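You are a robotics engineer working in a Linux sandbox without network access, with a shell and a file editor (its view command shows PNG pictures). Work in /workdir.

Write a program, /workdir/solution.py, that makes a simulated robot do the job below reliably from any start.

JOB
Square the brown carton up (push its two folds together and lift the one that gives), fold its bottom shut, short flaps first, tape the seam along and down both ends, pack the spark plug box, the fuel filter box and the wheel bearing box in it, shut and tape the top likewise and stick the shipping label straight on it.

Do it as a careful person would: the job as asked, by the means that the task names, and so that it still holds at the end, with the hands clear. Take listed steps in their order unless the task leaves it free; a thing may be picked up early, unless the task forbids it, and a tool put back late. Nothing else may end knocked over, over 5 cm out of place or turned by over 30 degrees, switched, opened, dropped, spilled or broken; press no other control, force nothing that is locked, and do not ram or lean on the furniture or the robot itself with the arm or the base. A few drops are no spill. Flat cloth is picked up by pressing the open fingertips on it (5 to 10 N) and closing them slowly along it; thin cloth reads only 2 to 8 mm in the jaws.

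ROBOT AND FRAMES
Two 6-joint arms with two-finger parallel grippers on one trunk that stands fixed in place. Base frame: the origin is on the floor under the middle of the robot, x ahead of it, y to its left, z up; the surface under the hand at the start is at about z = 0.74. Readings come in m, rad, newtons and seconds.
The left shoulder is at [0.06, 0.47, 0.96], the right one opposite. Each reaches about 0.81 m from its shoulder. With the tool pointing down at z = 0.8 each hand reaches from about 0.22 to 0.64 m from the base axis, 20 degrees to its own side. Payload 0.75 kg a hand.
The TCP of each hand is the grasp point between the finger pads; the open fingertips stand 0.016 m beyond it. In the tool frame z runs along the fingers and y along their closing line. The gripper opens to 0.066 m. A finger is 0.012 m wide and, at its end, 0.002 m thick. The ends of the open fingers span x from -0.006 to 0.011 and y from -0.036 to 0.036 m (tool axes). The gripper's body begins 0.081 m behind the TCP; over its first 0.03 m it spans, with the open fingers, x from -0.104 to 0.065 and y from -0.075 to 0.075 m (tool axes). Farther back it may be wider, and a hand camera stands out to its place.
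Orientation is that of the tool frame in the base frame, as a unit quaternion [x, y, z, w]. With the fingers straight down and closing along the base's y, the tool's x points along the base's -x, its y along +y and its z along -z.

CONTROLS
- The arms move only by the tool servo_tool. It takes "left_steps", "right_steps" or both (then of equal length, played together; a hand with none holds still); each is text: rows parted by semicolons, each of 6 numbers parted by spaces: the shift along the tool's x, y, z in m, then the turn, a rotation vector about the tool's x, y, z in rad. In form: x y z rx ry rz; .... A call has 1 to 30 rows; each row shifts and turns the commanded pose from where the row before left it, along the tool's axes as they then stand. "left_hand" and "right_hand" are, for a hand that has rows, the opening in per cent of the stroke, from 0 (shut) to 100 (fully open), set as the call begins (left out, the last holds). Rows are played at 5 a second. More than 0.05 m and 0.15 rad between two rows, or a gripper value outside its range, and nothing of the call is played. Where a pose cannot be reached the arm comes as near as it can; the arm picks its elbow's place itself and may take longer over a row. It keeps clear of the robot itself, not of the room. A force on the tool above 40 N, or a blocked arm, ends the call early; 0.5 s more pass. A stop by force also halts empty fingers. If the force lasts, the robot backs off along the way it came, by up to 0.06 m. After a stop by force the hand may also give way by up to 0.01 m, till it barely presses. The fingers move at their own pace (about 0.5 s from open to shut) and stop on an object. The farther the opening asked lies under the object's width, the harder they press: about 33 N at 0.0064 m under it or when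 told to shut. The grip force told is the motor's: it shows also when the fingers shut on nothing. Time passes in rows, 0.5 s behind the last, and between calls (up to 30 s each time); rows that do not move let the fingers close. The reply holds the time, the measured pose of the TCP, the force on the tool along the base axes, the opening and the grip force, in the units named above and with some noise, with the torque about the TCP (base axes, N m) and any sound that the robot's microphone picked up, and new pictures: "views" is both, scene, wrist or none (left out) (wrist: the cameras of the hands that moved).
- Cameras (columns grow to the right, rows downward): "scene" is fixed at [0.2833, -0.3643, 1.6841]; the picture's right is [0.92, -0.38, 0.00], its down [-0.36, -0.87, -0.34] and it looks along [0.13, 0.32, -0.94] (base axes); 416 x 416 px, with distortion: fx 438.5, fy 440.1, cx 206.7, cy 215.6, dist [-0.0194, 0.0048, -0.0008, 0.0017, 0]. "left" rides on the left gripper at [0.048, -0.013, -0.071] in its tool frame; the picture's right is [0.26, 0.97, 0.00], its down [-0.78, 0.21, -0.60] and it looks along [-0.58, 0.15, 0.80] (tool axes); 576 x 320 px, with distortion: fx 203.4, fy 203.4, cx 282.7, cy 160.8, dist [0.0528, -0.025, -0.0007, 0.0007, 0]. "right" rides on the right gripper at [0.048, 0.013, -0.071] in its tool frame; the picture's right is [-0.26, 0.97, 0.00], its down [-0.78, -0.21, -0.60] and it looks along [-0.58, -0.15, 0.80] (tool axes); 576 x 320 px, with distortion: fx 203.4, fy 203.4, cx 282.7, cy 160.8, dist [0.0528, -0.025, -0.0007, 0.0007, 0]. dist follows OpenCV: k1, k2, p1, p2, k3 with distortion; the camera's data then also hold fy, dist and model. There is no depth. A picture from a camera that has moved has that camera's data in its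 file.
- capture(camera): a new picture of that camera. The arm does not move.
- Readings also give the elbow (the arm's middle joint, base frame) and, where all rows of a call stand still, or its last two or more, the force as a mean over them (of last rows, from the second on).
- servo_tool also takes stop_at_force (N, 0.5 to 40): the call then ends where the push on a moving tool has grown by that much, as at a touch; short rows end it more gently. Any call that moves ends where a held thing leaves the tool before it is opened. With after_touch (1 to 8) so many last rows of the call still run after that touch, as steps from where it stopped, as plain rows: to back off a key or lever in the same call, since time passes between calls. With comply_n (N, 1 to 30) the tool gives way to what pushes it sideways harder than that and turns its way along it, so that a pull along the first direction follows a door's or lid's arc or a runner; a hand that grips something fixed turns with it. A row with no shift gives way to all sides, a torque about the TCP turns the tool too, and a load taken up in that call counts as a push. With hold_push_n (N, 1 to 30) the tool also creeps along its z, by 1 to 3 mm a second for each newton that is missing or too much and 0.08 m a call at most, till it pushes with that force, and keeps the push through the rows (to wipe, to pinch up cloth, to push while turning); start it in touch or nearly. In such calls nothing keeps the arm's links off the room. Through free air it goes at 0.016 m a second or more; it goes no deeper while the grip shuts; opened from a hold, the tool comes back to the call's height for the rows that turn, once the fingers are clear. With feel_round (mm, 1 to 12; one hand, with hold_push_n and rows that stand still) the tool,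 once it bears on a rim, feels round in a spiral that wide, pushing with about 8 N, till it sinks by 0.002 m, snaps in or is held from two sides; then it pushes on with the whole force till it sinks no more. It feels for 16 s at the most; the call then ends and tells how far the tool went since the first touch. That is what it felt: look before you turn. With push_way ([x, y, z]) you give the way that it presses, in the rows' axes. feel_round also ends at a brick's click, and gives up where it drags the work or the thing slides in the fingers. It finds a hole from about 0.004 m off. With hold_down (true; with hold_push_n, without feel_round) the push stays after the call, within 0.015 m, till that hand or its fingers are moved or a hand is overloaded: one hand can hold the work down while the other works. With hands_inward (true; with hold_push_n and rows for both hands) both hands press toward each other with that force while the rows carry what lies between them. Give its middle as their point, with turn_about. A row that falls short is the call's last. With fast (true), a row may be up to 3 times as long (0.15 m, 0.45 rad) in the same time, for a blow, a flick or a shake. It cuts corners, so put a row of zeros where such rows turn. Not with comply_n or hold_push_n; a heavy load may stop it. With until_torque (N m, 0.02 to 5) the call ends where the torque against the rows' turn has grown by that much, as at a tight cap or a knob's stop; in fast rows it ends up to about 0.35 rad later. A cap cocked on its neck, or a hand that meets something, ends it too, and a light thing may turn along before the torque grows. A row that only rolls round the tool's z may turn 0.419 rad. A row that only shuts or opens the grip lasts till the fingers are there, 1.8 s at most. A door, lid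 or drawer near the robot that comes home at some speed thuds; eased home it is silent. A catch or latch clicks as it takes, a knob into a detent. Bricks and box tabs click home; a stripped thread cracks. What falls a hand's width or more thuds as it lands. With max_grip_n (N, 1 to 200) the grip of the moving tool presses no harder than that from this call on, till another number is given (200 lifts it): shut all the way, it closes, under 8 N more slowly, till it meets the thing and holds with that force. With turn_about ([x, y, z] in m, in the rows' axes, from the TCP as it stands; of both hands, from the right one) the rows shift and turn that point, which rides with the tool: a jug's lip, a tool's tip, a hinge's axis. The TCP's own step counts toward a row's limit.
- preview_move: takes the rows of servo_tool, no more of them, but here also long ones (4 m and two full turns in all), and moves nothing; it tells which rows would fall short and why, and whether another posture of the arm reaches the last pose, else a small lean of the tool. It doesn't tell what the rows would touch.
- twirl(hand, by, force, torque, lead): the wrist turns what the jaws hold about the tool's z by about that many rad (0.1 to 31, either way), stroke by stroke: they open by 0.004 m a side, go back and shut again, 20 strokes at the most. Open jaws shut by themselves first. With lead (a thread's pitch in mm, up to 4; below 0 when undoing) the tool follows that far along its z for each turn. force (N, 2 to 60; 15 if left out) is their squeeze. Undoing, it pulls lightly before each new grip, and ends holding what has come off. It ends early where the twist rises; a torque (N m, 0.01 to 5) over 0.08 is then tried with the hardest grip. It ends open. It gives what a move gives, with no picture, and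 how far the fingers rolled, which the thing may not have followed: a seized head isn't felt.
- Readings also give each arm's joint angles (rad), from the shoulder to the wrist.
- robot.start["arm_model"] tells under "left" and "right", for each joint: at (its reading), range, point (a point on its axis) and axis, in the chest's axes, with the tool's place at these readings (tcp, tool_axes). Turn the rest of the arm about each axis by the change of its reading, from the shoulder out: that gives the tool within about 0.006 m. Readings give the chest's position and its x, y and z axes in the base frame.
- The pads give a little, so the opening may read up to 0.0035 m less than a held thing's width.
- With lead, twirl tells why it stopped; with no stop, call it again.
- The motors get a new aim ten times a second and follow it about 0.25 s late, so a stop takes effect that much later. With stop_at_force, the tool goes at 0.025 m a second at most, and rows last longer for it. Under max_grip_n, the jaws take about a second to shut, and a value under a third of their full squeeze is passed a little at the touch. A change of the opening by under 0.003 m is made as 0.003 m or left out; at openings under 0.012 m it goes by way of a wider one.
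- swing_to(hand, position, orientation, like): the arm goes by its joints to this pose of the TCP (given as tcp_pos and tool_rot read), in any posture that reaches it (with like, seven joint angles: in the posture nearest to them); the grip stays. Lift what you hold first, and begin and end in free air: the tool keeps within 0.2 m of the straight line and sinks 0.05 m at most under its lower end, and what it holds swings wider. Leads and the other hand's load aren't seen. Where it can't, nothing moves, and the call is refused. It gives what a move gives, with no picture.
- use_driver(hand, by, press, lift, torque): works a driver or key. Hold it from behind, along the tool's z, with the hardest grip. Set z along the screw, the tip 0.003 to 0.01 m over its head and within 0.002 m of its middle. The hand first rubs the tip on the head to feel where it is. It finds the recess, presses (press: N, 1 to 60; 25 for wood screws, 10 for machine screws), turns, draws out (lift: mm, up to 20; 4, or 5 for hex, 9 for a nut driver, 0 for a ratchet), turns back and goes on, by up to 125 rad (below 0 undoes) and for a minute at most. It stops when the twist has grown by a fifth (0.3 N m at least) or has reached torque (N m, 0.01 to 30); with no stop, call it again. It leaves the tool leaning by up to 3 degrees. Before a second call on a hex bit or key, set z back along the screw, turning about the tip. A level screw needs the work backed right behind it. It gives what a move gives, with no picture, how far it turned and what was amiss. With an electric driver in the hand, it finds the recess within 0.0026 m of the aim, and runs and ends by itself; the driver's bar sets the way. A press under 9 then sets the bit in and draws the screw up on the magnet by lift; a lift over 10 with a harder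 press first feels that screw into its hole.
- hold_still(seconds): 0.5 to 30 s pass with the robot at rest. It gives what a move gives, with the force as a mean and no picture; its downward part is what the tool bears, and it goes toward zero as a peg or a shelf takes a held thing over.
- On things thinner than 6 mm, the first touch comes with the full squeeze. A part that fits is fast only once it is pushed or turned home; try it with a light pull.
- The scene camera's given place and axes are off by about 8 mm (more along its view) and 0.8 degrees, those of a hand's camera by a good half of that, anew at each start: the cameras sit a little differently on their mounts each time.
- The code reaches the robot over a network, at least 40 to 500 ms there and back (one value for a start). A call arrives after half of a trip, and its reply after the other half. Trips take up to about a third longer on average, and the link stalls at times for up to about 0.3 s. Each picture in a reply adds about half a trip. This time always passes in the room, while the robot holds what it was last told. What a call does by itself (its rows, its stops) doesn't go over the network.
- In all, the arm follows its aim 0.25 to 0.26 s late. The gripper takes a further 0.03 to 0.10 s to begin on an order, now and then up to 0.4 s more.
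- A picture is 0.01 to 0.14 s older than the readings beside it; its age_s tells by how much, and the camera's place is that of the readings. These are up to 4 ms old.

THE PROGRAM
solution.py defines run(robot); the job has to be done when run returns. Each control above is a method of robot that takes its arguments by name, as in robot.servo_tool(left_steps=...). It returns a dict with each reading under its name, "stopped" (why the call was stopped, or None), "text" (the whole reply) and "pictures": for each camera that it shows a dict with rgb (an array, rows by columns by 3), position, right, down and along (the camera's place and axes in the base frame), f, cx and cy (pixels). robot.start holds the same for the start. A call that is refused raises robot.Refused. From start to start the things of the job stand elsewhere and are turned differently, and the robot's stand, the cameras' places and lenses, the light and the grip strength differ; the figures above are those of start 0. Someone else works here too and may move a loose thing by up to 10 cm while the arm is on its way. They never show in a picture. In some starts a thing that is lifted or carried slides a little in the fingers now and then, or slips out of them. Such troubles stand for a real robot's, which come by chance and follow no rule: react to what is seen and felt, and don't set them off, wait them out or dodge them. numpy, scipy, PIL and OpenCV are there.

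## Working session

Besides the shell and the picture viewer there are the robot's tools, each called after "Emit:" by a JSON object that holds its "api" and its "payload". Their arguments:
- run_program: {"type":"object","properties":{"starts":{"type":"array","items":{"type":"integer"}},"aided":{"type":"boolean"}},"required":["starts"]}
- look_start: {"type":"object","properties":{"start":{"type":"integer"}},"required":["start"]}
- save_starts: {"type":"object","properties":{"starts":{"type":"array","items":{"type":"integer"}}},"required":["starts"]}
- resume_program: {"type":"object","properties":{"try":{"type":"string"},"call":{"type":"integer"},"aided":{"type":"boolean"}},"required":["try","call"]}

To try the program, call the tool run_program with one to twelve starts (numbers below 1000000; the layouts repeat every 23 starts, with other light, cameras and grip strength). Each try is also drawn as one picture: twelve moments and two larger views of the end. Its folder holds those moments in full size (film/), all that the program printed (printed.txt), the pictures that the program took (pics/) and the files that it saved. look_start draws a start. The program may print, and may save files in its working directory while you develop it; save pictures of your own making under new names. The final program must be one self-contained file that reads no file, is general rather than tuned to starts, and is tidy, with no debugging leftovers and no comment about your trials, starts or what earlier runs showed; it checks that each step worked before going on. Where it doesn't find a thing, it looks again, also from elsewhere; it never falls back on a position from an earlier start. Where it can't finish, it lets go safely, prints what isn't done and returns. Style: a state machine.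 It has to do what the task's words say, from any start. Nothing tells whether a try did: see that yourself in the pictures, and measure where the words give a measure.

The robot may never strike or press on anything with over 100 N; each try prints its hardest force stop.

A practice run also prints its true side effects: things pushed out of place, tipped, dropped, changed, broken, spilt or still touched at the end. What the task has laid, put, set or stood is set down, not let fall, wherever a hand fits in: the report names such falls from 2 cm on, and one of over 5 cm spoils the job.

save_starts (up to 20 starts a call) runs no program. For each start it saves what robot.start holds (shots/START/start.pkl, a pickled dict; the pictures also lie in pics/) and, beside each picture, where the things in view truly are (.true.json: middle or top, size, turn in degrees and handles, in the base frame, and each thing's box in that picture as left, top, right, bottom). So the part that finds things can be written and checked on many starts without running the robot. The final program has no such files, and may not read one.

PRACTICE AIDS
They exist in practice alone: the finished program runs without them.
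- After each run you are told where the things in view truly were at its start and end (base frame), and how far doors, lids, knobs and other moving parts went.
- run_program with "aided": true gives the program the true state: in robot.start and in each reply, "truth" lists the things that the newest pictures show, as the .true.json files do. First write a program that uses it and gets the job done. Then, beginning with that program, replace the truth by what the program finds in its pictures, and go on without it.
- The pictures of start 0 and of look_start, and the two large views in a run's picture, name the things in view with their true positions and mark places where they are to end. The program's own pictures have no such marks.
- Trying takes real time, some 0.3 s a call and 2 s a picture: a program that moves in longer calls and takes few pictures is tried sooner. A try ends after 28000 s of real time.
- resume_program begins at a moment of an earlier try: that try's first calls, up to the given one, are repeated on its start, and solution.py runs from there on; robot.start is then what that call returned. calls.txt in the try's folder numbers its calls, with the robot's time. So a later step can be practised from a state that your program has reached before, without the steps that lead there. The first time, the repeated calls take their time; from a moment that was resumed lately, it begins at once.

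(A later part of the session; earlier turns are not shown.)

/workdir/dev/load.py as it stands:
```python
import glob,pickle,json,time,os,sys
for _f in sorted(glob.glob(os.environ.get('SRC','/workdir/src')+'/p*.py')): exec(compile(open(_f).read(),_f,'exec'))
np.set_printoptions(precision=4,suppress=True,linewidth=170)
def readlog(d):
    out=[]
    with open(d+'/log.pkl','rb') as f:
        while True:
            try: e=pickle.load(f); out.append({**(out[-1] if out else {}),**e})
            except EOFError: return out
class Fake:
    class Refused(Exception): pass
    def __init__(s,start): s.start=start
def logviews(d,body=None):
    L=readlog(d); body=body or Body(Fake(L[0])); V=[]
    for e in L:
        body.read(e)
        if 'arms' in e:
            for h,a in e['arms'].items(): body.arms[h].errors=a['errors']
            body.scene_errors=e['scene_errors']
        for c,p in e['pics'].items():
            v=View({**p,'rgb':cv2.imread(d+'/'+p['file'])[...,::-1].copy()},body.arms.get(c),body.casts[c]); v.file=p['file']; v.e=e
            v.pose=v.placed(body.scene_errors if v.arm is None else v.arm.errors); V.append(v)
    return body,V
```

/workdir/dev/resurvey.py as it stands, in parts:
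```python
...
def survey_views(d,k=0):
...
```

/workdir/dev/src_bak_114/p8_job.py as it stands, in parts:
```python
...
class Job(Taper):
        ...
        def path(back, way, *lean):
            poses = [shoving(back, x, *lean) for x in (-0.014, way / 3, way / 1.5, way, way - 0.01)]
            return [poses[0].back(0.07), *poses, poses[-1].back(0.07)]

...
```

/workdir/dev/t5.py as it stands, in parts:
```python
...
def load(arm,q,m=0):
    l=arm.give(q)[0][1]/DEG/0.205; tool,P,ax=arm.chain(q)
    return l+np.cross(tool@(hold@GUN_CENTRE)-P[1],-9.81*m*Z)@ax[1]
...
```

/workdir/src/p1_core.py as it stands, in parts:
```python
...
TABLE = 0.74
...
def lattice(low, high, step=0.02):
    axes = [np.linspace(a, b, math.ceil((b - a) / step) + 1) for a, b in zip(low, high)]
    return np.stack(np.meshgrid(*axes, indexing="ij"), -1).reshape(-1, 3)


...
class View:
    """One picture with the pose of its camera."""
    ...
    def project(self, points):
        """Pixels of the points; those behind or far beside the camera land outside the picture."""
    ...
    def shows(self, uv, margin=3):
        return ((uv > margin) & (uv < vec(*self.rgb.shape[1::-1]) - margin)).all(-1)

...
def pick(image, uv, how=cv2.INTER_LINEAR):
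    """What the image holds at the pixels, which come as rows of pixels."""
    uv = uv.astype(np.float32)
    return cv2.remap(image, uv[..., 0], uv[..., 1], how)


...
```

```bash
cd /workdir; cat src/p3*; tail -90 runs/128_start220/calls.txt | cut -c1-110
```

```text
# ---------------------------------------------------------------- models of things, and finding them in pictures

@lru_cache
def prism(sides):
    """Normals of the faces of a unit prism about z, and its edges: both ends and both faces."""
    angles = np.arange(sides) * 2 * math.pi / sides
    normals = np.vstack([[rz(a) @ X for a in angles], Z, -Z])
    corners = [rz(a) @ vec(1, math.tan(math.pi / sides), 0) for a in angles]
    edges = []
    for i, corner in enumerate(corners):
        edges += [(corner - Z, corner + Z, i, (i + 1) % sides),
                  (corners[i - 1] + Z, corner + Z, i, sides), (corners[i - 1] - Z, corner - Z, i, sides + 1)]
    return (normals, *(np.array(column) for column in zip(*edges)))


class Solid:
    """A box, or a cylinder about its z, and the colours that it shows, the main one first."""

    def __init__(self, frame, half, colours=(), sides=4):
        self.frame, self.half, self.colours, self.sides = frame, np.asarray(half, float), colours, sides

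    def placed(self, pose):
        return Solid(pose @ self.frame, self.half, self.colours, self.sides)

    def distance(self, points):
        local = abs(self.frame.inv() @ points)
        if self.sides > 4:
            local[..., 0], local[..., 1] = np.hypot(local[..., 0], local[..., 1]), 0
        out = local - self.half
        return np.linalg.norm(np.maximum(out, 0), axis=-1) + np.minimum(out.max(-1), 0)

    def points(self, step):
        """Points all over the solid."""
        half = self.half * (0.7, 0.7, 1) if self.sides > 4 else self.half
        return self.frame @ lattice(-half, half, step)

    def hides(self, eye, points):
        normals = prism(self.sides)[0]
        start, end = ((self.frame.inv() @ p) / self.half @ normals.T for p in (eye, points))
        with np.errstate(divide="ignore", invalid="ignore"):
            reach = (1 - start) / (end - start)
        enters, leaves = np.where(end < start, reach, 0).max(1), np.where(end >= start, reach, 1).min(1)
        return (leaves - np.maximum(enters, 0)) * np.linalg.norm(points - eye, axis=1) > 0.0015

    def contour(self, eye, step):
        """Points of the outline as seen from the eye, and the way it runs there, in the solid's frame."""
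        normals, start, end, first, second = prism(self.sides)
        facing = normals @ ((self.frame.inv() @ eye) / self.half) > 1
        rim = facing[first] != facing[second]
        start, run = start[rim] * self.half, (end - start)[rim] * self.half
        length = np.linalg.norm(run, axis=1)
        counts = np.round(length / step).astype(int)
        which = np.repeat(np.arange(len(run)), counts)
        shares = (np.arange(len(which)) - (counts.cumsum() - counts)[which] + 0.5) / counts[which]
        return start[which] + run[which] * shares[:, None], (run / length[:, None])[which]


class Thing:
    """Something on the table or in a hand: solids in a frame that may be found anew."""

    spread = (0.02, 0.02, 0, 0, 0, 0.1)       # how far it may be off along and about each axis, then in its shape

    def __init__(self, name, parts, pose=None, step=0.005):
        self.name, self.fixed, self.pose, self.step = name, parts, pose or Pose(), step
        self.shape = np.zeros(0)
        self.hold = None                      # its pose in the frame of the tool that carries it

    def parts(self, shape):
        return self.fixed

    def moved(self, change, frame):
        """Pose and shape after a shift and turn in the frame and a change of the shape."""
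        return frame @ nudge(change) @ frame.inv() @ self.pose, self.shape + change[6:]

    def built(self, pose, shape):
        return [part.placed(pose) for part in self.parts(shape)]

    @property
    def solids(self):
        return self.built(self.pose, self.shape)

    @property
    def middle(self):
        return np.mean([solid.frame.p for solid in self.solids], axis=0)

    @cached_property
    def cloud(self):
        return np.vstack([part.points(0.025) for part in self.parts(self.shape)])


class Outline:
    """Points on the visible outlines of solids in one view, with the edges that lie near each."""

    def __init__(self, view, solids, screens, step, reach, only=None):
        eye = view.pose.p
        chosen = [i for i, solid in enumerate(solids) if solid.colours and only in (None, i)]
        rims = [solids[i].contour(eye, step) for i in chosen]
        self.view, self.owner = view, np.repeat(chosen, [len(rim[0]) for rim in rims])
        self.local, runs = (np.vstack(part) for part in zip(*rims))
        points = self.points(solids)
        uv = view.project(points)
        along = view.project(self.points(solids, 0.001 * runs)) - uv
        seen = view.shows(uv) & (np.linalg.norm(along, axis=1) > 0.1)
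        for solid in solids + screens:
            seen[seen] = ~solid.hides(eye, points[seen])
        beyond = self.points(solids, 0.1 * self.local)
        for solid in solids:
            seen &= solid.distance(beyond) > 0.001          # no edge shows where one solid runs on into the next
        inward = view.project(self.points(solids, -0.01 * self.local))[seen] - uv[seen]
        self.owner, self.local, self.uv, along = self.owner[seen], self.local[seen], uv[seen], along[seen]
        along /= np.linalg.norm(along, axis=1, keepdims=True)
        self.out = along[:, ::-1] * (1, -1)
        self.out *= -np.sign((self.out * inward).sum(1))[:, None]
        self.places = self.weights = np.zeros((0, 1))
        self.clear = np.zeros(0, bool)
        if seen.any():
            self.search(solids, along, reach)

    def points(self, solids, shift=0.0):
        turns, places = (np.array([getattr(s.frame, part) for s in solids])[self.owner] for part in "Rp")
        return np.einsum("nij,nj->ni", turns, self.local + shift) + places

    def search(self, solids, along, reach):
        steps = np.arange(-reach - 3, reach + 4)
        line = self.uv[:, None] + self.out[:, None] * steps[:, None]
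        slopes = np.stack([pick(image, line) for image in self.view.slopes], -1)
        across, lengthwise = (np.linalg.norm(np.einsum("nscd,nd->nsc", slopes, way), axis=2)
                              for way in (self.out, along))
        before, peak, after = across[:, 2:-4], across[:, 3:-3], across[:, 4:-2]
        colours = pick(self.view.colours, line, cv2.INTER_NEAREST)
        own = np.array([np.isin(np.arange(8), solid.colours) for solid in solids])[self.owner[:, None], colours]
        strength = np.clip((peak - 2 * lengthwise[:, 3:-3] - 0.01) / 0.05, 0, 1) * (peak > before) * (peak >= after)
        self.weights = (strength * own[:, :-6] * np.where(own[:, 6:], 0.5, 1.0)
                        * np.where(colours[:, 6:] == UNCLEAR, 0.3, 1.0))
        self.places = steps[3:-3] + summit(before, peak, after) * (strength > 0)
        self.clear = (colours[:, [reach, reach + 6]] != UNCLEAR).all(1)

    def pull(self, blur):
        """How surely each point has an edge within about so many pixels, and how far out that lies."""
        odds = self.weights * np.exp(-0.5 * (self.places / blur) ** 2)
        total = odds.sum(1)
        return total / (total + 0.2), (odds * self.places).sum(1) / (total + 1e-9)


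def refine(thing, views, screens, spread, frame, blur=6.0):
    """Fits a thing's outline to the edges in the views; spread tells how far each figure may be off in the frame.

    Returns the share of the outline that has an edge, and the number of its points in clear view.
    """
    spread = np.r_[spread, np.zeros(6 + len(thing.shape) - len(spread))]
    free, change = np.nonzero(spread)[0], np.zeros(len(spread))
    for blur in np.geomspace(max(blur, 1000 * thing.step), 1.2, 11):
        solids = thing.built(*thing.moved(change, frame))
        varied = [thing.built(*thing.moved(change + 1e-4 * np.eye(len(spread))[i], frame)) for i in free]
        H, g = np.diag(spread[free] ** -2.0), -change[free] / spread[free] ** 2
        found = count = 0
        for view in views:
            line = Outline(view, solids, screens, thing.step, math.ceil(2.5 * blur))
            if not len(line.uv):
                continue
            sure, offset = line.pull(blur)
            J = np.column_stack([((view.project(line.points(s)) - line.uv) * line.out).sum(1) for s in varied]) / 1e-4
            H += J.T @ (J * sure[:, None]) * 0.1 / blur
            g += J.T @ (sure * offset) * 0.1 / blur
            found, count = found + (sure[line.clear] > 0.4).sum(), count + line.clear.sum()
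        change[free] += np.linalg.solve(H, g) * (1.5 if blur > 2 else 1.0)
    thing.pose, thing.shape = thing.moved(change, frame)
    return found / max(count, 1), count


def votes(solids, views, step, poses, against=1.0):
    """For each pose, how well the colours in the views agree with the solids standing there: -1 to 1."""
    turns, places = np.array([pose.R for pose in poses]), np.array([pose.p for pose in poses])
    total, count = np.zeros(len(poses)), 0
    for solid in solids:
        if not solid.colours:
            continue
        worth = np.float32([0, -1, -1, -0.3, -0.3, -0.3, -0.3, -0.3]) * against
        worth[list(solid.colours[1:])], worth[solid.colours[0]] = 0, 1
        inner = Solid(solid.frame, np.maximum(solid.half - 0.003, 0), sides=solid.sides).points(step)
        points = np.einsum("pij,nj->pni", turns, inner) + places[:, None]
        for view in views:
            uv = view.project(points).reshape(len(poses), -1, 2)
            total += worth[pick(view.colours, uv, cv2.INTER_NEAREST)].sum(1)
            count += len(inner)
    return total / count


def seek(thing, views, reach, swing):
    """Puts a thing where its colours are, within a reach and a turn about the upright from where it was."""
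    rng = np.random.default_rng(0)
    parts, span = thing.parts(thing.shape), vec(reach, reach, swing)
    trials = rng.uniform(-span, span, (2500, 3))
    for against, blur in ((0, 0.15), (0.3, 0.08), (1, 0.04), (1, 0.02), (1, 0.0)):
        poses = [Pose(thing.pose.p + (x, y, 0), rz(yaw) @ thing.pose.R) for x, y, yaw in trials]
        best = np.argsort(-votes(parts, views, 5 * thing.step, poses, against))[:15]
        trials = np.vstack([trials[best], np.repeat(trials[best], 25, 0) + rng.normal(0, blur * span, (375, 3))])
        trials[:, :2] = np.clip(trials[:, :2], -reach, reach)
    thing.pose = poses[best[0]]
578 960.7 s capture
579 963.1 s servo_tool
580 964.7 s servo_tool
581 966.2 s hold_still
582 972.9 s servo_tool
583 973.1 s capture
584 976.9 s servo_tool
585 977.9 s servo_tool
586 978.8 s servo_tool
587 979.9 s servo_tool
588 982.0 s servo_tool
589 982.2 s capture
590 982.6 s capture
591 987.6 s servo_tool
592 991.5 s servo_tool
593 992.4 s swing_to
594 993.8 s servo_tool
595 995.2 s servo_tool
596 996.7 s servo_tool
597 998.3 s servo_tool
598 1000.3 s servo_tool
599 1002.4 s servo_tool
600 1003.6 s servo_tool
601 1005.2 s servo_tool
602 1008.1 s servo_tool
603 1008.3 s capture
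604 1008.8 s capture
605 1009.4 s capture
606 1013.7 s servo_tool
607 1015.8 s servo_tool
608 1019.0 s servo_tool
609 1019.3 s capture
610 1019.7 s capture
611 1020.1 s capture
612 1022.2 s servo_tool
613 1023.2 s servo_tool
614 1024.7 s servo_tool
615 1027.9 s servo_tool
616 1029.5 s servo_tool
617 1032.7 s servo_tool
618 1034.5 s servo_tool
619 1034.8 s capture
620 1035.2 s capture
621 1035.8 s capture
622 1039.9 s servo_tool
623 1041.5 s servo_tool
624 1044.8 s servo_tool
625 1045.0 s capture
626 1045.4 s capture
627 1045.8 s capture
628 1047.9 s servo_tool
629 1048.8 s servo_tool
630 1050.4 s servo_tool
631 1053.6 s servo_tool
632 1055.2 s servo_tool
633 1058.4 s servo_tool
634 1060.2 s servo_tool
635 1060.5 s capture
636 1060.9 s capture
637 1064.2 s servo_tool
638 1065.2 s swing_to
639 1067.1 s servo_tool
640 1068.5 s servo_tool
641 1070.1 s servo_tool
642 1071.3 s servo_tool
643 1072.4 s servo_tool
644 1073.6 s servo_tool
645 1075.0 s servo_tool
646 1076.5 s servo_tool
647 1077.7 s servo_tool
648 1078.9 s servo_tool
649 1080.5 s servo_tool
650 1081.8 s servo_tool
651 1083.4 s servo_tool
652 1084.6 s servo_tool
653 1085.8 s servo_tool
654 1087.5 s servo_tool
655 1088.9 s servo_tool
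656 1090.5 s servo_tool
657 1091.7 s servo_tool
658 1092.8 s servo_tool
659 1094.4 s servo_tool
660 1095.9 s servo_tool
661 1097.5 s servo_tool
662 1098.8 s servo_tool
663 1100.0 s servo_tool
664 1103.6 s servo_tool
665 1103.8 s capture
666 1104.2 s capture
667 1108.6 s servo_tool
```

```bash
cd /workdir; ls runs/128_start220/pics | grep png | tail -24; python3 - <<'E'
import cv2,glob,numpy as np
fs=sorted(glob.glob('runs/128_start220/pics/*.png'))[-24:]
ims=[]
for f in fs:
    im=cv2.imread(f)
    h,w=im.shape[:2]
    s=220/h
    im=cv2.resize(im,(int(w*s),220))
    c=np.zeros((220,396,3),np.uint8); c[:,:im.shape[1]]=im
    cv2.putText(c,f.split('/')[-1],(4,14),0,0.5,(0,255,255),1)
    ims.append(c)
rows=[np.hstack(ims[i:i+4]) for i in range(0,24,4)]
cv2.imwrite('v/a.png',np.vstack(rows))
E
cat src/p1* | sed -n 1,260p | grep -n "class View" ; grep -n "class View" -A75 src/p*.py | cut -d- -f3- | head -100
```

```text
604_right.png
606_scene.png
607_right.png
610_scene.png
611_right.png
616_scene.png
622_scene.png
623_left.png
636_scene.png
637_left.png
638_scene.png
642_scene.png
643_left.png
644_right.png
652_scene.png
653_left.png
654_scene.png
658_scene.png
659_left.png
660_right.png
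668_scene.png
669_left.png
698_scene.png
699_left.png
src/p1_core.py:291:class View:
    """One picture with the pose of its camera."""

    def __init__(self, picture, arm=None, cast=(0, 0, 0)):
        self.rgb = np.asarray(picture["rgb"])
        self.cast = cast                  # of brightness, red against green and green against blue, as logarithms
        self.focal = vec(picture["f"], picture.get("fy", picture["f"]))
        self.centre = vec(picture["cx"], picture["cy"])
        self.dist = np.asarray(picture.get("dist", np.zeros(5)), float)
        u, _, v = np.linalg.svd(np.column_stack([picture[k] for k in ("right", "down", "along")]))
        self.told = self.pose = Pose(picture["position"], u @ v)
        self.arm = arm
        if arm is not None:
            self.q, self.width = arm.q.copy(), arm.width
            self.seat = arm.seat = arm.chain(self.q)[0].inv() @ self.told

    def placed(self, errors):
        if self.arm is None:
            return self.told @ nudge(errors)
        return self.arm.fk(self.q, errors) @ self.seat @ nudge(errors[12:])

    def project(self, points):
        """Pixels of the points; those behind or far beside the camera land outside the picture."""
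        local = (np.asarray(points, float).reshape(-1, 3) - self.pose.p) @ self.pose.R
        x, y = (local[:, :2] / np.maximum(local[:, 2:], 1e-4)).T
        r2 = np.minimum(x * x + y * y, 3.0)
        k1, k2, p1, p2, k3 = self.dist
        gain = 1 + r2 * (k1 + r2 * (k2 + r2 * k3))
        uv = np.column_stack([x * gain + 2 * p1 * x * y + p2 * (r2 + 2 * x * x),
                              y * gain + 2 * p2 * x * y + p1 * (r2 + 2 * y * y)])
        uv[local[:, 2] < 0.005] = -1e4
        return np.clip(uv * self.focal + self.centre, -1e4, 1e4)

    def sights(self, uv):
        """Unit rays through the pixels, in the camera's frame."""
        K = np.array([[self.focal[0], 0, self.centre[0]], [0, self.focal[1], self.centre[1]], [0, 0, 1]])
        n = cv2.undistortPoints(np.asarray(uv, float).reshape(-1, 1, 2), K, self.dist).reshape(-1, 2)
        rays = np.column_stack([n, np.ones(len(n))])
        return rays / np.linalg.norm(rays, axis=1, keepdims=True)

    def shows(self, uv, margin=3):
        return ((uv > margin) & (uv < vec(*self.rgb.shape[1::-1]) - margin)).all(-1)

    @cached_property
    def smooth(self):
        return cv2.GaussianBlur(self.rgb.astype(np.float32), (0, 0), 1.0) + 4

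    @property
    def tints(self):
        """Logarithms of the brightness and of the ratios of red to green and of green to blue."""
        r, g, b = np.moveaxis(np.log(self.smooth), 2, 0)
        return np.stack([g, r - g, g - b], -1) - np.float32(self.cast)

    @cached_property
    def colours(self):
        light, rg, gb = np.moveaxis(self.tints, 2, 0)
        tests = {RED: (rg > 0.45) & (rg > gb + 0.25), ORANGE: (rg > 0.15) & (gb > 0.75),
                 GREEN: (rg < -0.33) & (gb > 0.15), BLUE: (rg < -0.15) & (gb < -0.25),
                 TAN: (rg > 0.03) & (gb > 0.15), MAT: (rg < -0.075) & (abs(gb - 0.09) < 0.17) & (light > 3.8),
                 WHITE: (abs(rg) < 0.09) & (abs(gb) < 0.14) & (light > 4.85)}
        return (np.select(list(tests.values()), list(tests)) * (light > 3.4)).astype(np.uint8)

    @cached_property
    def slopes(self):
        """Slopes of the three colour channels, along the rows and down the columns."""
        return [cv2.Sobel(np.log(self.smooth + 30), cv2.CV_32F, i, 1 - i) / 8 for i in (1, 0)]


def pick(image, uv, how=cv2.INTER_LINEAR):
    """What the image holds at the pixels, which come as rows of pixels."""
    uv = uv.astype(np.float32)
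    return cv2.remap(image, uv[..., 0], uv[..., 1], how)


# ---------------------------------------------------------------- motion
```

View /workdir/v/a.png

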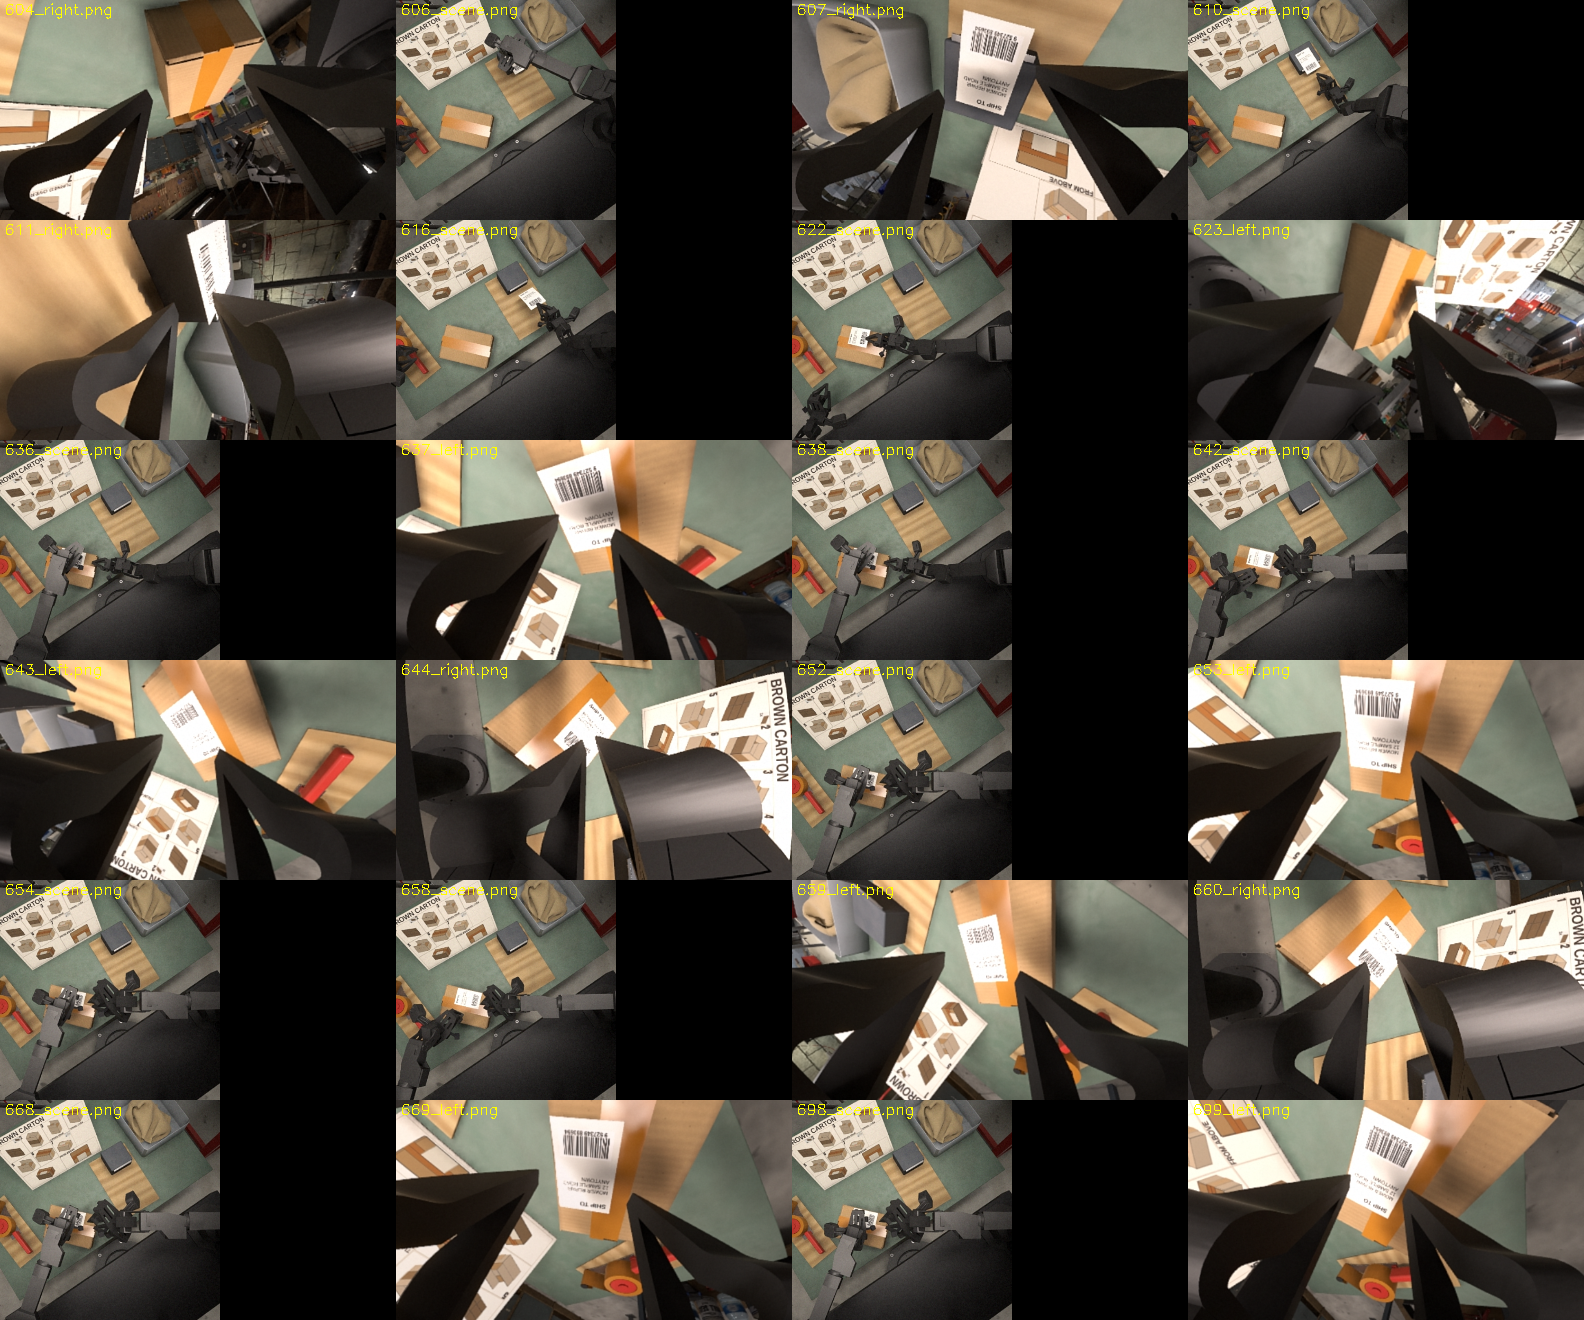

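```bash
cd /workdir; cat dev/resurvey.py; cat dev/verify.py | head -60; cat runs/128_start220/pics/637_left.json | head -40; sed -n 195,239p src/p2*
```

```text
"""offline survey from a plain run's pics: views(run_dir, k) for the k-th survey"""
import sys; sys.path.insert(0,'/workdir/dev')
from load import *
B0=pickle.load(open('/workdir/runs/077_start0/cal.pkl','rb'))[0]
def pics(d):
    return sorted((int(os.path.basename(f).split('_')[0]),os.path.basename(f).split('_')[1][:-5],f) for f in glob.glob(d+'/pics/*.json') if 'true' not in f)
def survey_views(d,k=0):
    body=Body(Fake(readlog('/workdir/runs/077_start0')[0])); P=[p for p in pics(d) if p[0]>0][21*k:21*k+21]; V=[]
    for i,(n,c,f) in enumerate(P):
        p=json.load(open(f)); p['rgb']=cv2.imread(f[:-5]+'.png')[...,::-1].copy(); arm=body.arms.get(c)
        if arm:
            u,_,v=np.linalg.svd(np.column_stack([p[k] for k in ("right","down","along")]))
            arm.q=arm.solve(Pose(p['position'],u@v)@B0.arms[c].seat.inv(),1); q0=SURVEY[(i-1)//2]; arm.q=q0+wrap(arm.q-q0)
            assert abs(arm.q-q0).max()<0.25,(n,c,arm.q,q0)
        V.append(View(p,arm,body.casts[c])); V[-1].file=f[:-5]+'.png'
    for arm in (None,body.left,body.right): balance([v for v in V if v.arm is arm])
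    return body,V
"""python3 verify.py RUN starts... -> v/a.png : per start: bottom ends (2), packed, top ends (2), final"""
import sys; sys.path.insert(0,'/workdir/dev')
from resurvey import *
def view(f):
    p=json.load(open(f)); p['rgb']=cv2.imread(f[:-5]+'.png'); return View(p)
def recentre(v,target,f,size):
    z=unit(target-v.pose.p); R=aim(z,np.cross(z,Z) if abs(z[2])<0.9 else -Y); w,h=size
    u,w_=np.meshgrid(np.arange(w)-w/2,np.arange(h)-h/2); rays=np.stack([u/f,w_/f,np.ones_like(u)],-1)@R.T
    return pick(v.rgb,v.project(v.pose.p+rays).reshape(h,w,2),cv2.INTER_CUBIC)
rows=[]; S=(220,170)
for n in sys.argv[2:]:
    d='/workdir/runs/%s_start%s'%(sys.argv[1],n); P=[p for p in pics(d) if p[0]>45]; ends=[]
    for (a,c,f),(b,e,g) in zip(P,P[1:]):
        if c=='left' and e=='right':
            l,r=(vec(*json.load(open(x))['position']) for x in (f,g))
            if abs(np.linalg.norm(l-r)-0.565)<0.03 and 1.88<l[2]+r[2]<2.16 and 45*DEG<math.atan2(l[1]-r[1],l[0]-r[0])<82*DEG: ends.append((f,g,(l+r)/2-0.19*Z,a))
    bottom=[e for e in ends if e[3]<ends[0][3]+90][-1]; top=ends[-1]
    ims=[recentre(view(x),e[2],225,S) for e in (bottom,top) for x in e[:2]]
    names=''.join(p[1][0] for p in P); i=names.rindex('srlr'); i=names.index('slr',i+4)+2
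    i2=i+(names[i+1:].index('slr')+3 if 0 else 0); ims.insert(2,cv2.resize(view(P[i2][2]).rgb[:270,100:450],S))
    ims.append(recentre(view(P[-1][2]),vec(.435,.055,.845),170,S))
    row=np.hstack(ims); cv2.putText(row,'%s (%d)'%(n,len(ends)),(3,16),0,0.6,(0,255,255),2); rows.append(row)
cv2.imwrite('/workdir/v/a.png',np.vstack(rows))
{"position": [0.3765, 0.0195, 1.024], "right": [-0.4166, 0.9074, -0.0549], "down": [0.7399, 0.3735, 0.5595], "along": [0.5282, 0.1924, -0.827], "f": 203.4, "cx": 282.7, "cy": 160.8, "fy": 203.4, "dist": [0.0528, -0.025, -0.0007, 0.0007, 0], "model": "radial", "age_s": 0.037}    for arm in body.arms.values():
        arm.errors = x[spans[arm]].copy()
    body.scene_errors = x[36:42].copy()
    for view in views:
        view.pose = view.placed(x[spans[view.arm]])
    for slab, place in zip(slabs, x[42:].reshape(-1, 3)):
        slab.place = place


def make_slabs():
    return [flat_carton(), board((0.35, 0.16), (0.48, 0.35)), board((0.35, 0.22), (0.45, -0.32))]


REST = vec(-0.25, -0.55, 2.1, 0.0, 1.45, -0.25)
SURVEY = np.array([[-0.1, -0.62, 2.72, 0.88, 0.62, -2.67], [0.47, 0.66, 1.12, -0.36, 1.72, -2.66],
                   [0.8, 0.15, 1.86, -0.09, 1.02, -2.01], [1.45, -0.12, 2.28, -1.48, 1.39, -1.31],
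                   [0.53, 0.13, 2.0, -0.58, 0.57, -0.91], [0.7, -0.14, 2.55, 1.94, 0.48, -0.6],
                   [0.56, 0.3, 1.58, 0.39, 1.71, -0.1], [0.95, -0.11, 2.12, 0.13, 0.63, 0.89],
                   [0.18, 0.18, 1.89, 1.17, 1.17, 1.93], [0.54, 0.56, 1.17, 0.04, 1.48, 2.02]])


def survey(body, aside):
    """Looks at the table from many sides, calibrates, and returns the slabs and the views.

    For other views, the arms may be swung outward by an angle.
    """
    arms = (body.left, body.right)
    for arm in arms:
        body.swing(arm, REST)
    views = [body.look("scene")]
    for q in SURVEY - (aside, 0, 0, 0, 0, 0):
        body.sweep({arm: q for arm in arms})
        body.pause(0.5)
        views += [body.look(arm.name) for arm in arms]
    body.sweep({arm: REST for arm in arms})
    for arm in (None, *arms):
        balance([view for view in views if view.arm is arm])
    slabs = make_slabs()
    guesses, _ = guess_slabs(views, slabs)
    for rounds in range(1, 5):
        calibrate(body, views, slabs, guesses)
        guesses, score = guess_slabs(views, slabs)
        if rounds > 1 and score > 1.0:
            return slabs, views
    raise Trouble("the flat carton and the two boards were not all seen")
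```

```bash
cd /workdir; grep -n "def balance" -A22 src/p2*; grep -n "def look" -A25 src/p1*; cat > dev/lab220.py <<'E'
import sys; sys.path.insert(0,'/workdir/dev')
from resurvey import *
d='/workdir/runs/128_start220'
body,V=survey_views(d)
print({c:np.round(x,3) for c,x in body.casts.items()})
PAL=np.uint8([[0,0,0],[90,160,120],[90,160,210],[0,0,255],[0,200,0],[255,0,0],[0,128,255],[255,255,255]])
rows=[]
for n in ('636_scene','637_left','642_scene','643_left','644_right','653_left','659_left','660_right','669_left','699_left'):
    p=json.load(open(d+'/pics/'+n+'.json')); p['rgb']=cv2.imread(d+'/pics/'+n+'.png')[...,::-1].copy()
    c=n.split('_')[1]
    cast=[v for v in V if (v.arm.name if v.arm else 'scene')==c][0].cast
    v=View(p,None,cast)
    if c=='scene': continue
    rows.append(np.hstack([p['rgb'][:240,120:420,::-1],PAL[v.colours][:240,120:420]]))
    print(n,np.round(cast,3))
cv2.imwrite('/workdir/v/a.png',np.vstack([np.hstack(rows[i:i+2]) for i in range(0,8,2)]))
E
python3 dev/lab220.py
```

```text
5:def balance(views):
6-    """Sets the colour cast of one camera by the green of the table."""
7-    tints = []
8-    for view in views:
9-        uv = view.project(lattice((0.3, -0.5, TABLE), (0.66, 0.5, TABLE), 0.01))
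10-        tints += [pick(view.tints, uv[None])[0][view.shows(uv)]]
11-    tints = np.vstack(tints)
12-    tints = tints[(tints[:, 0] > 4.1) & (tints[:, 1] < -0.02)]
13-    green = np.median(tints[tints[:, 1] < np.percentile(tints[:, 1], 70)], axis=0)
14-    views[0].cast += np.clip(green - (4.75, -0.16, 0.07), (-0.5, -0.1, -0.12), (0.5, 0.1, 0.12))
15-
16-
17-def summit(before, peak, after):
18-    """How far from the middle one of three samples their parabola has its top."""
19-    return 0.5 * (before - after) / np.minimum(before - 2 * peak + after, -1e-9)
20-
21-
22-def ridge_points(image, least):
23-    """Sub-pixel places where the image rises most steeply, and the way it rises there."""
24-    gx, gy = (cv2.GaussianBlur(cv2.Sobel(image, cv2.CV_32F, i, 1 - i) / 8, (0, 0), 0.7) for i in (1, 0))
25-    slope = np.hypot(gx, gy)
26-    v, u = np.nonzero(slope > max(least, np.percentile(slope, 85)))
27-    uv, peak = np.column_stack([u, v]).astype(float), slope[v, u]
407:    def look(self, camera):
408-        picture = self.call("capture", camera=camera)
409-        picture = picture["pictures"][camera] if "pictures" in picture else picture
410-        view = View(picture, self.arms.get(camera), self.casts[camera])
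411-        view.pose = view.placed(self.scene_errors if view.arm is None else view.arm.errors)
412-        return view
413-
414-    def swing(self, arm, q):
415-        """Goes by the joints, in free air. This also fixes where the commanded pose is."""
416-        before, arm.goal = (arm.goal, arm.slack), arm.q.copy()
417-        asked = arm.command(q)
418-        try:
419-            reply = self.call("swing_to", hand=arm.name, position=asked.p.tolist(),
420-                              orientation=Rotation.from_matrix(asked.R).as_quat().tolist(),
421-                              like=np.insert(q, 2, 0.0).tolist())
422-        except Refusal:
423-            arm.goal, arm.slack = before
424-            raise
425-        arm.sent = asked
426-        self.check(reply, [arm])
427-
428-    def check(self, reply, moved):
429-        """Raises what ended a move early. A stop takes the force off both arms."""
430-        reason = reply.get("stopped")
431-        if reason:
432-            self.reset(self.left, self.right)
{'scene': array([0.069, 0.073, 0.071]), 'left': array([0.223, 0.1  , 0.062]), 'right': array([0.283, 0.1  , 0.072])}
637_left [0.223 0.1   0.062]
643_left [0.223 0.1   0.062]
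644_right [0.283 0.1   0.072]
653_left [0.223 0.1   0.062]
659_left [0.223 0.1   0.062]
660_right [0.283 0.1   0.072]
669_left [0.223 0.1   0.062]
699_left [0.223 0.1   0.062]
```

View /workdir/v/a.png

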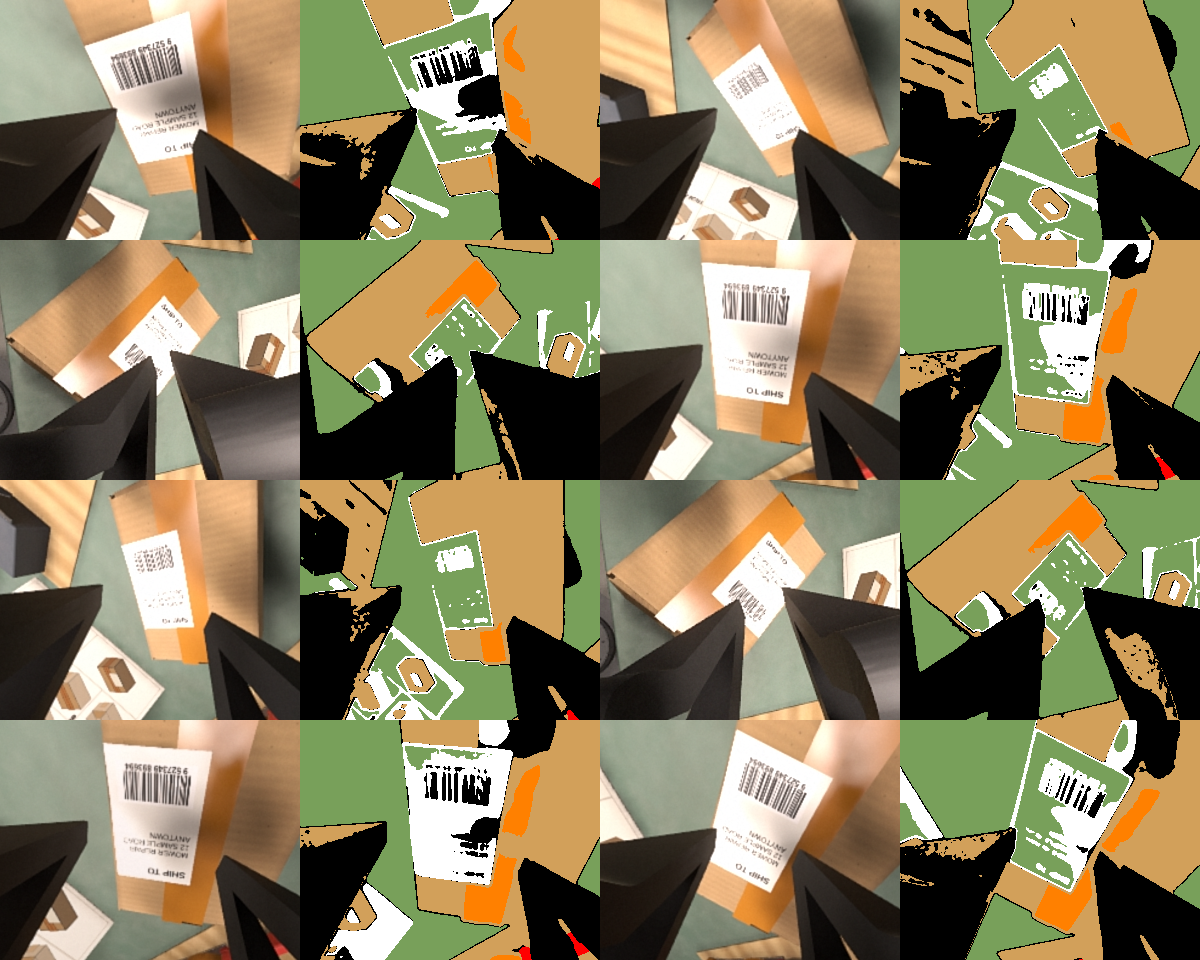

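```bash
cd /workdir; cat > dev/casts.py <<'E'
import sys; sys.path.insert(0,'/workdir/dev')
from resurvey import *
for d in sorted(glob.glob('/workdir/runs/12[78]_start*')):
    try: body,V=survey_views(d)
    except Exception as e: print(d,'ERR',e); continue
    out=[]
    for arm in (None,body.left,body.right):
        vs=[v for v in V if v.arm is arm]
        # unclipped cast
        T=[]
        for view in vs:
            uv = view.project(lattice((0.3, -0.5, TABLE), (0.66, 0.5, TABLE), 0.01))
            T += [pick(view.tints+np.float32(view.cast), uv[None])[0][view.shows(uv)]]
        T=np.vstack(T); T=T[(T[:,0]>4.1)&(T[:,1]<-0.02)]
        g=np.median(T[T[:,1]<np.percentile(T[:,1],70)],axis=0)-(4.75,-0.16,0.07)
        top=max(np.percentile(v.rgb.min(2),99.9) for v in vs)
        out.append('%5.2f %5.2f %5.2f top%3d'%(*g,top))
    print(d[-12:],' | '.join(out))
E
python3 dev/casts.py
```

```text
127_start200  0.18  0.05  0.05 top244 |  0.34 -0.04 -0.02 top255 |  0.36  0.01 -0.02 top255
127_start201  0.01  0.05  0.02 top255 | -0.00  0.10  0.05 top218 |  0.19  0.06  0.03 top255
127_start202  0.07  0.06  0.09 top245 |  0.31  0.06  0.05 top255 |  0.25  0.05  0.06 top255
127_start203 -0.04  0.00 -0.02 top221 |  0.18 -0.01 -0.04 top255 |  0.22 -0.02 -0.04 top255
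127_start204 -0.08  0.01  0.02 top221 |  0.26  0.01  0.03 top255 |  0.15  0.04  0.03 top255
127_start205  0.08  0.05 -0.01 top255 |  0.17  0.02 -0.04 top255 |  0.16  0.01 -0.03 top255
127_start206  0.11  0.05  0.07 top238 |  0.44  0.00  0.03 top255 |  0.25  0.00  0.04 top255
127_start207  0.17 -0.01 -0.02 top245 |  0.22  0.09  0.04 top247 |  0.33  0.03 -0.01 top255
127_start208  0.16 -0.04 -0.07 top255 |  0.22 -0.09 -0.08 top255 |  0.27  0.00 -0.04 top255
127_start209  0.06  0.04  0.03 top255 |  0.19  0.06  0.03 top255 |  0.06  0.05  0.03 top241
127_start210  0.19 -0.01 -0.02 top255 |  0.21 -0.01 -0.03 top255 |  0.22  0.01 -0.02 top255
127_start211  0.14  0.07  0.07 top238 |  0.41  0.05  0.04 top255 |  0.36  0.05  0.04 top255
128_start212  0.23 -0.05 -0.03 top248 |  0.37 -0.02  0.01 top255 |  0.40  0.02  0.01 top255
128_start213  0.04  0.07  0.07 top242 |  0.22  0.07  0.06 top253 |  0.16  0.09  0.08 top244
128_start214  0.03 -0.03 -0.04 top255 |  0.35 -0.01 -0.02 top255 |  0.16 -0.01 -0.02 top255
128_start215  0.17  0.05 -0.00 top255 |  0.15  0.05  0.01 top242 |  0.21  0.02 -0.05 top247
128_start216  0.15  0.04  0.01 top252 |  0.19  0.06  0.05 top220 |  0.34  0.06  0.00 top255
128_start217  0.15  0.01 -0.00 top253 |  0.22  0.01 -0.03 top255 |  0.30  0.01  0.00 top255
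128_start218 -0.03  0.07  0.10 top241 |  0.13  0.03  0.09 top253 |  0.05  0.03  0.08 top255
128_start219  0.42  0.05  0.02 top255 |  0.33  0.05  0.05 top255 |  0.29  0.07  0.06 top255
128_start220  0.07  0.07  0.07 top250 |  0.22  0.10  0.06 top255 |  0.28  0.10  0.07 top255
128_start221  0.27  0.01  0.01 top255 |  0.27  0.03 -0.01 top255 |  0.32  0.01 -0.01 top255
128_start222  0.05  0.03  0.06 top255 |  0.14  0.08  0.09 top238 |  0.31  0.03  0.07 top255
128_start231  0.16  0.12  0.15 top243 |  0.25  0.11  0.11 top242 |  0.37  0.05  0.11 top255
```

View /workdir/runs/128_start219/film.png

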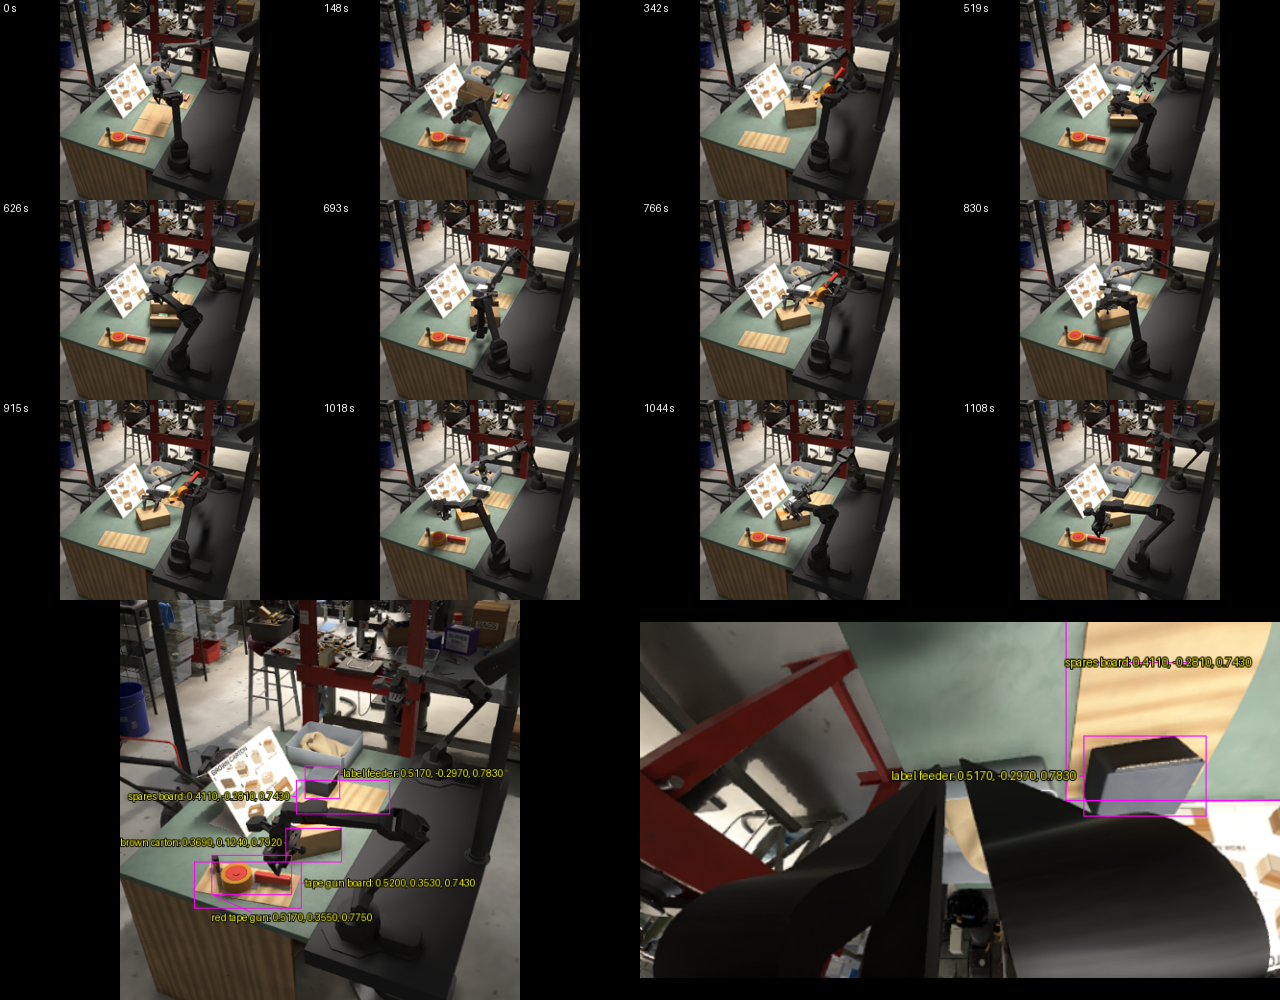

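```bash
cd /workdir; awk '$2>690 && $2<1000' runs/128_start219/calls.txt | grep -n capture | tr '\n' ';' | cut -c1-900; echo; python3 - <<'E'
import cv2,glob,numpy as np
fs=sorted(glob.glob('runs/128_start219/pics/*.png'))
print([f.split('/')[-1][:-4] for f in fs[-60:]])
E
```

```text
5:494 692.8 s capture;6:495 693.0 s capture;7:496 693.1 s capture;16:505 708.8 s capture;17:506 709.0 s capture;18:507 709.1 s capture;25:514 718.8 s capture;26:515 718.9 s capture;27:516 719.0 s capture;38:527 735.3 s capture;39:528 735.5 s capture;41:530 738.2 s capture;42:531 738.4 s capture;46:535 745.4 s capture;47:536 745.5 s capture;51:540 750.3 s capture;56:545 765.7 s capture;57:546 766.0 s capture;72:561 790.1 s capture;83:572 808.9 s capture;84:573 809.0 s capture;85:574 809.2 s capture;87:576 811.3 s capture;88:577 811.4 s capture;89:578 811.6 s capture;96:585 820.5 s capture;97:586 820.7 s capture;98:587 820.8 s capture;100:589 823.3 s capture;101:590 823.4 s capture;102:591 823.6 s capture;109:598 830.2 s capture;110:599 830.4 s capture;111:600 830.5 s capture;120:609 845.4 s capture;121:610 845.5 s capture;122:611 845.7 s capture;129:618 865.6 s capture;130:619 865.7 s cap

['537_left', '538_right', '545_scene', '546_left', '547_right', '558_scene', '559_left', '561_scene', '562_left', '566_scene', '567_left', '571_left', '576_left', '577_scene', '592_left', '604_scene', '605_left', '606_right', '608_scene', '609_left', '610_right', '617_scene', '618_left', '619_right', '621_scene', '622_left', '623_right', '630_scene', '631_left', '632_right', '641_scene', '642_left', '643_right', '650_scene', '651_left', '652_right', '663_scene', '664_left', '666_scene', '667_left', '670_scene', '671_left', '678_left', '683_left', '684_scene', '723_left', '732_scene', '733_left', '734_right',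 '736_scene', '737_right', '740_scene', '741_right', '746_scene', '752_scene', '753_left', '766_scene', '767_left', '796_scene', '797_left']
```

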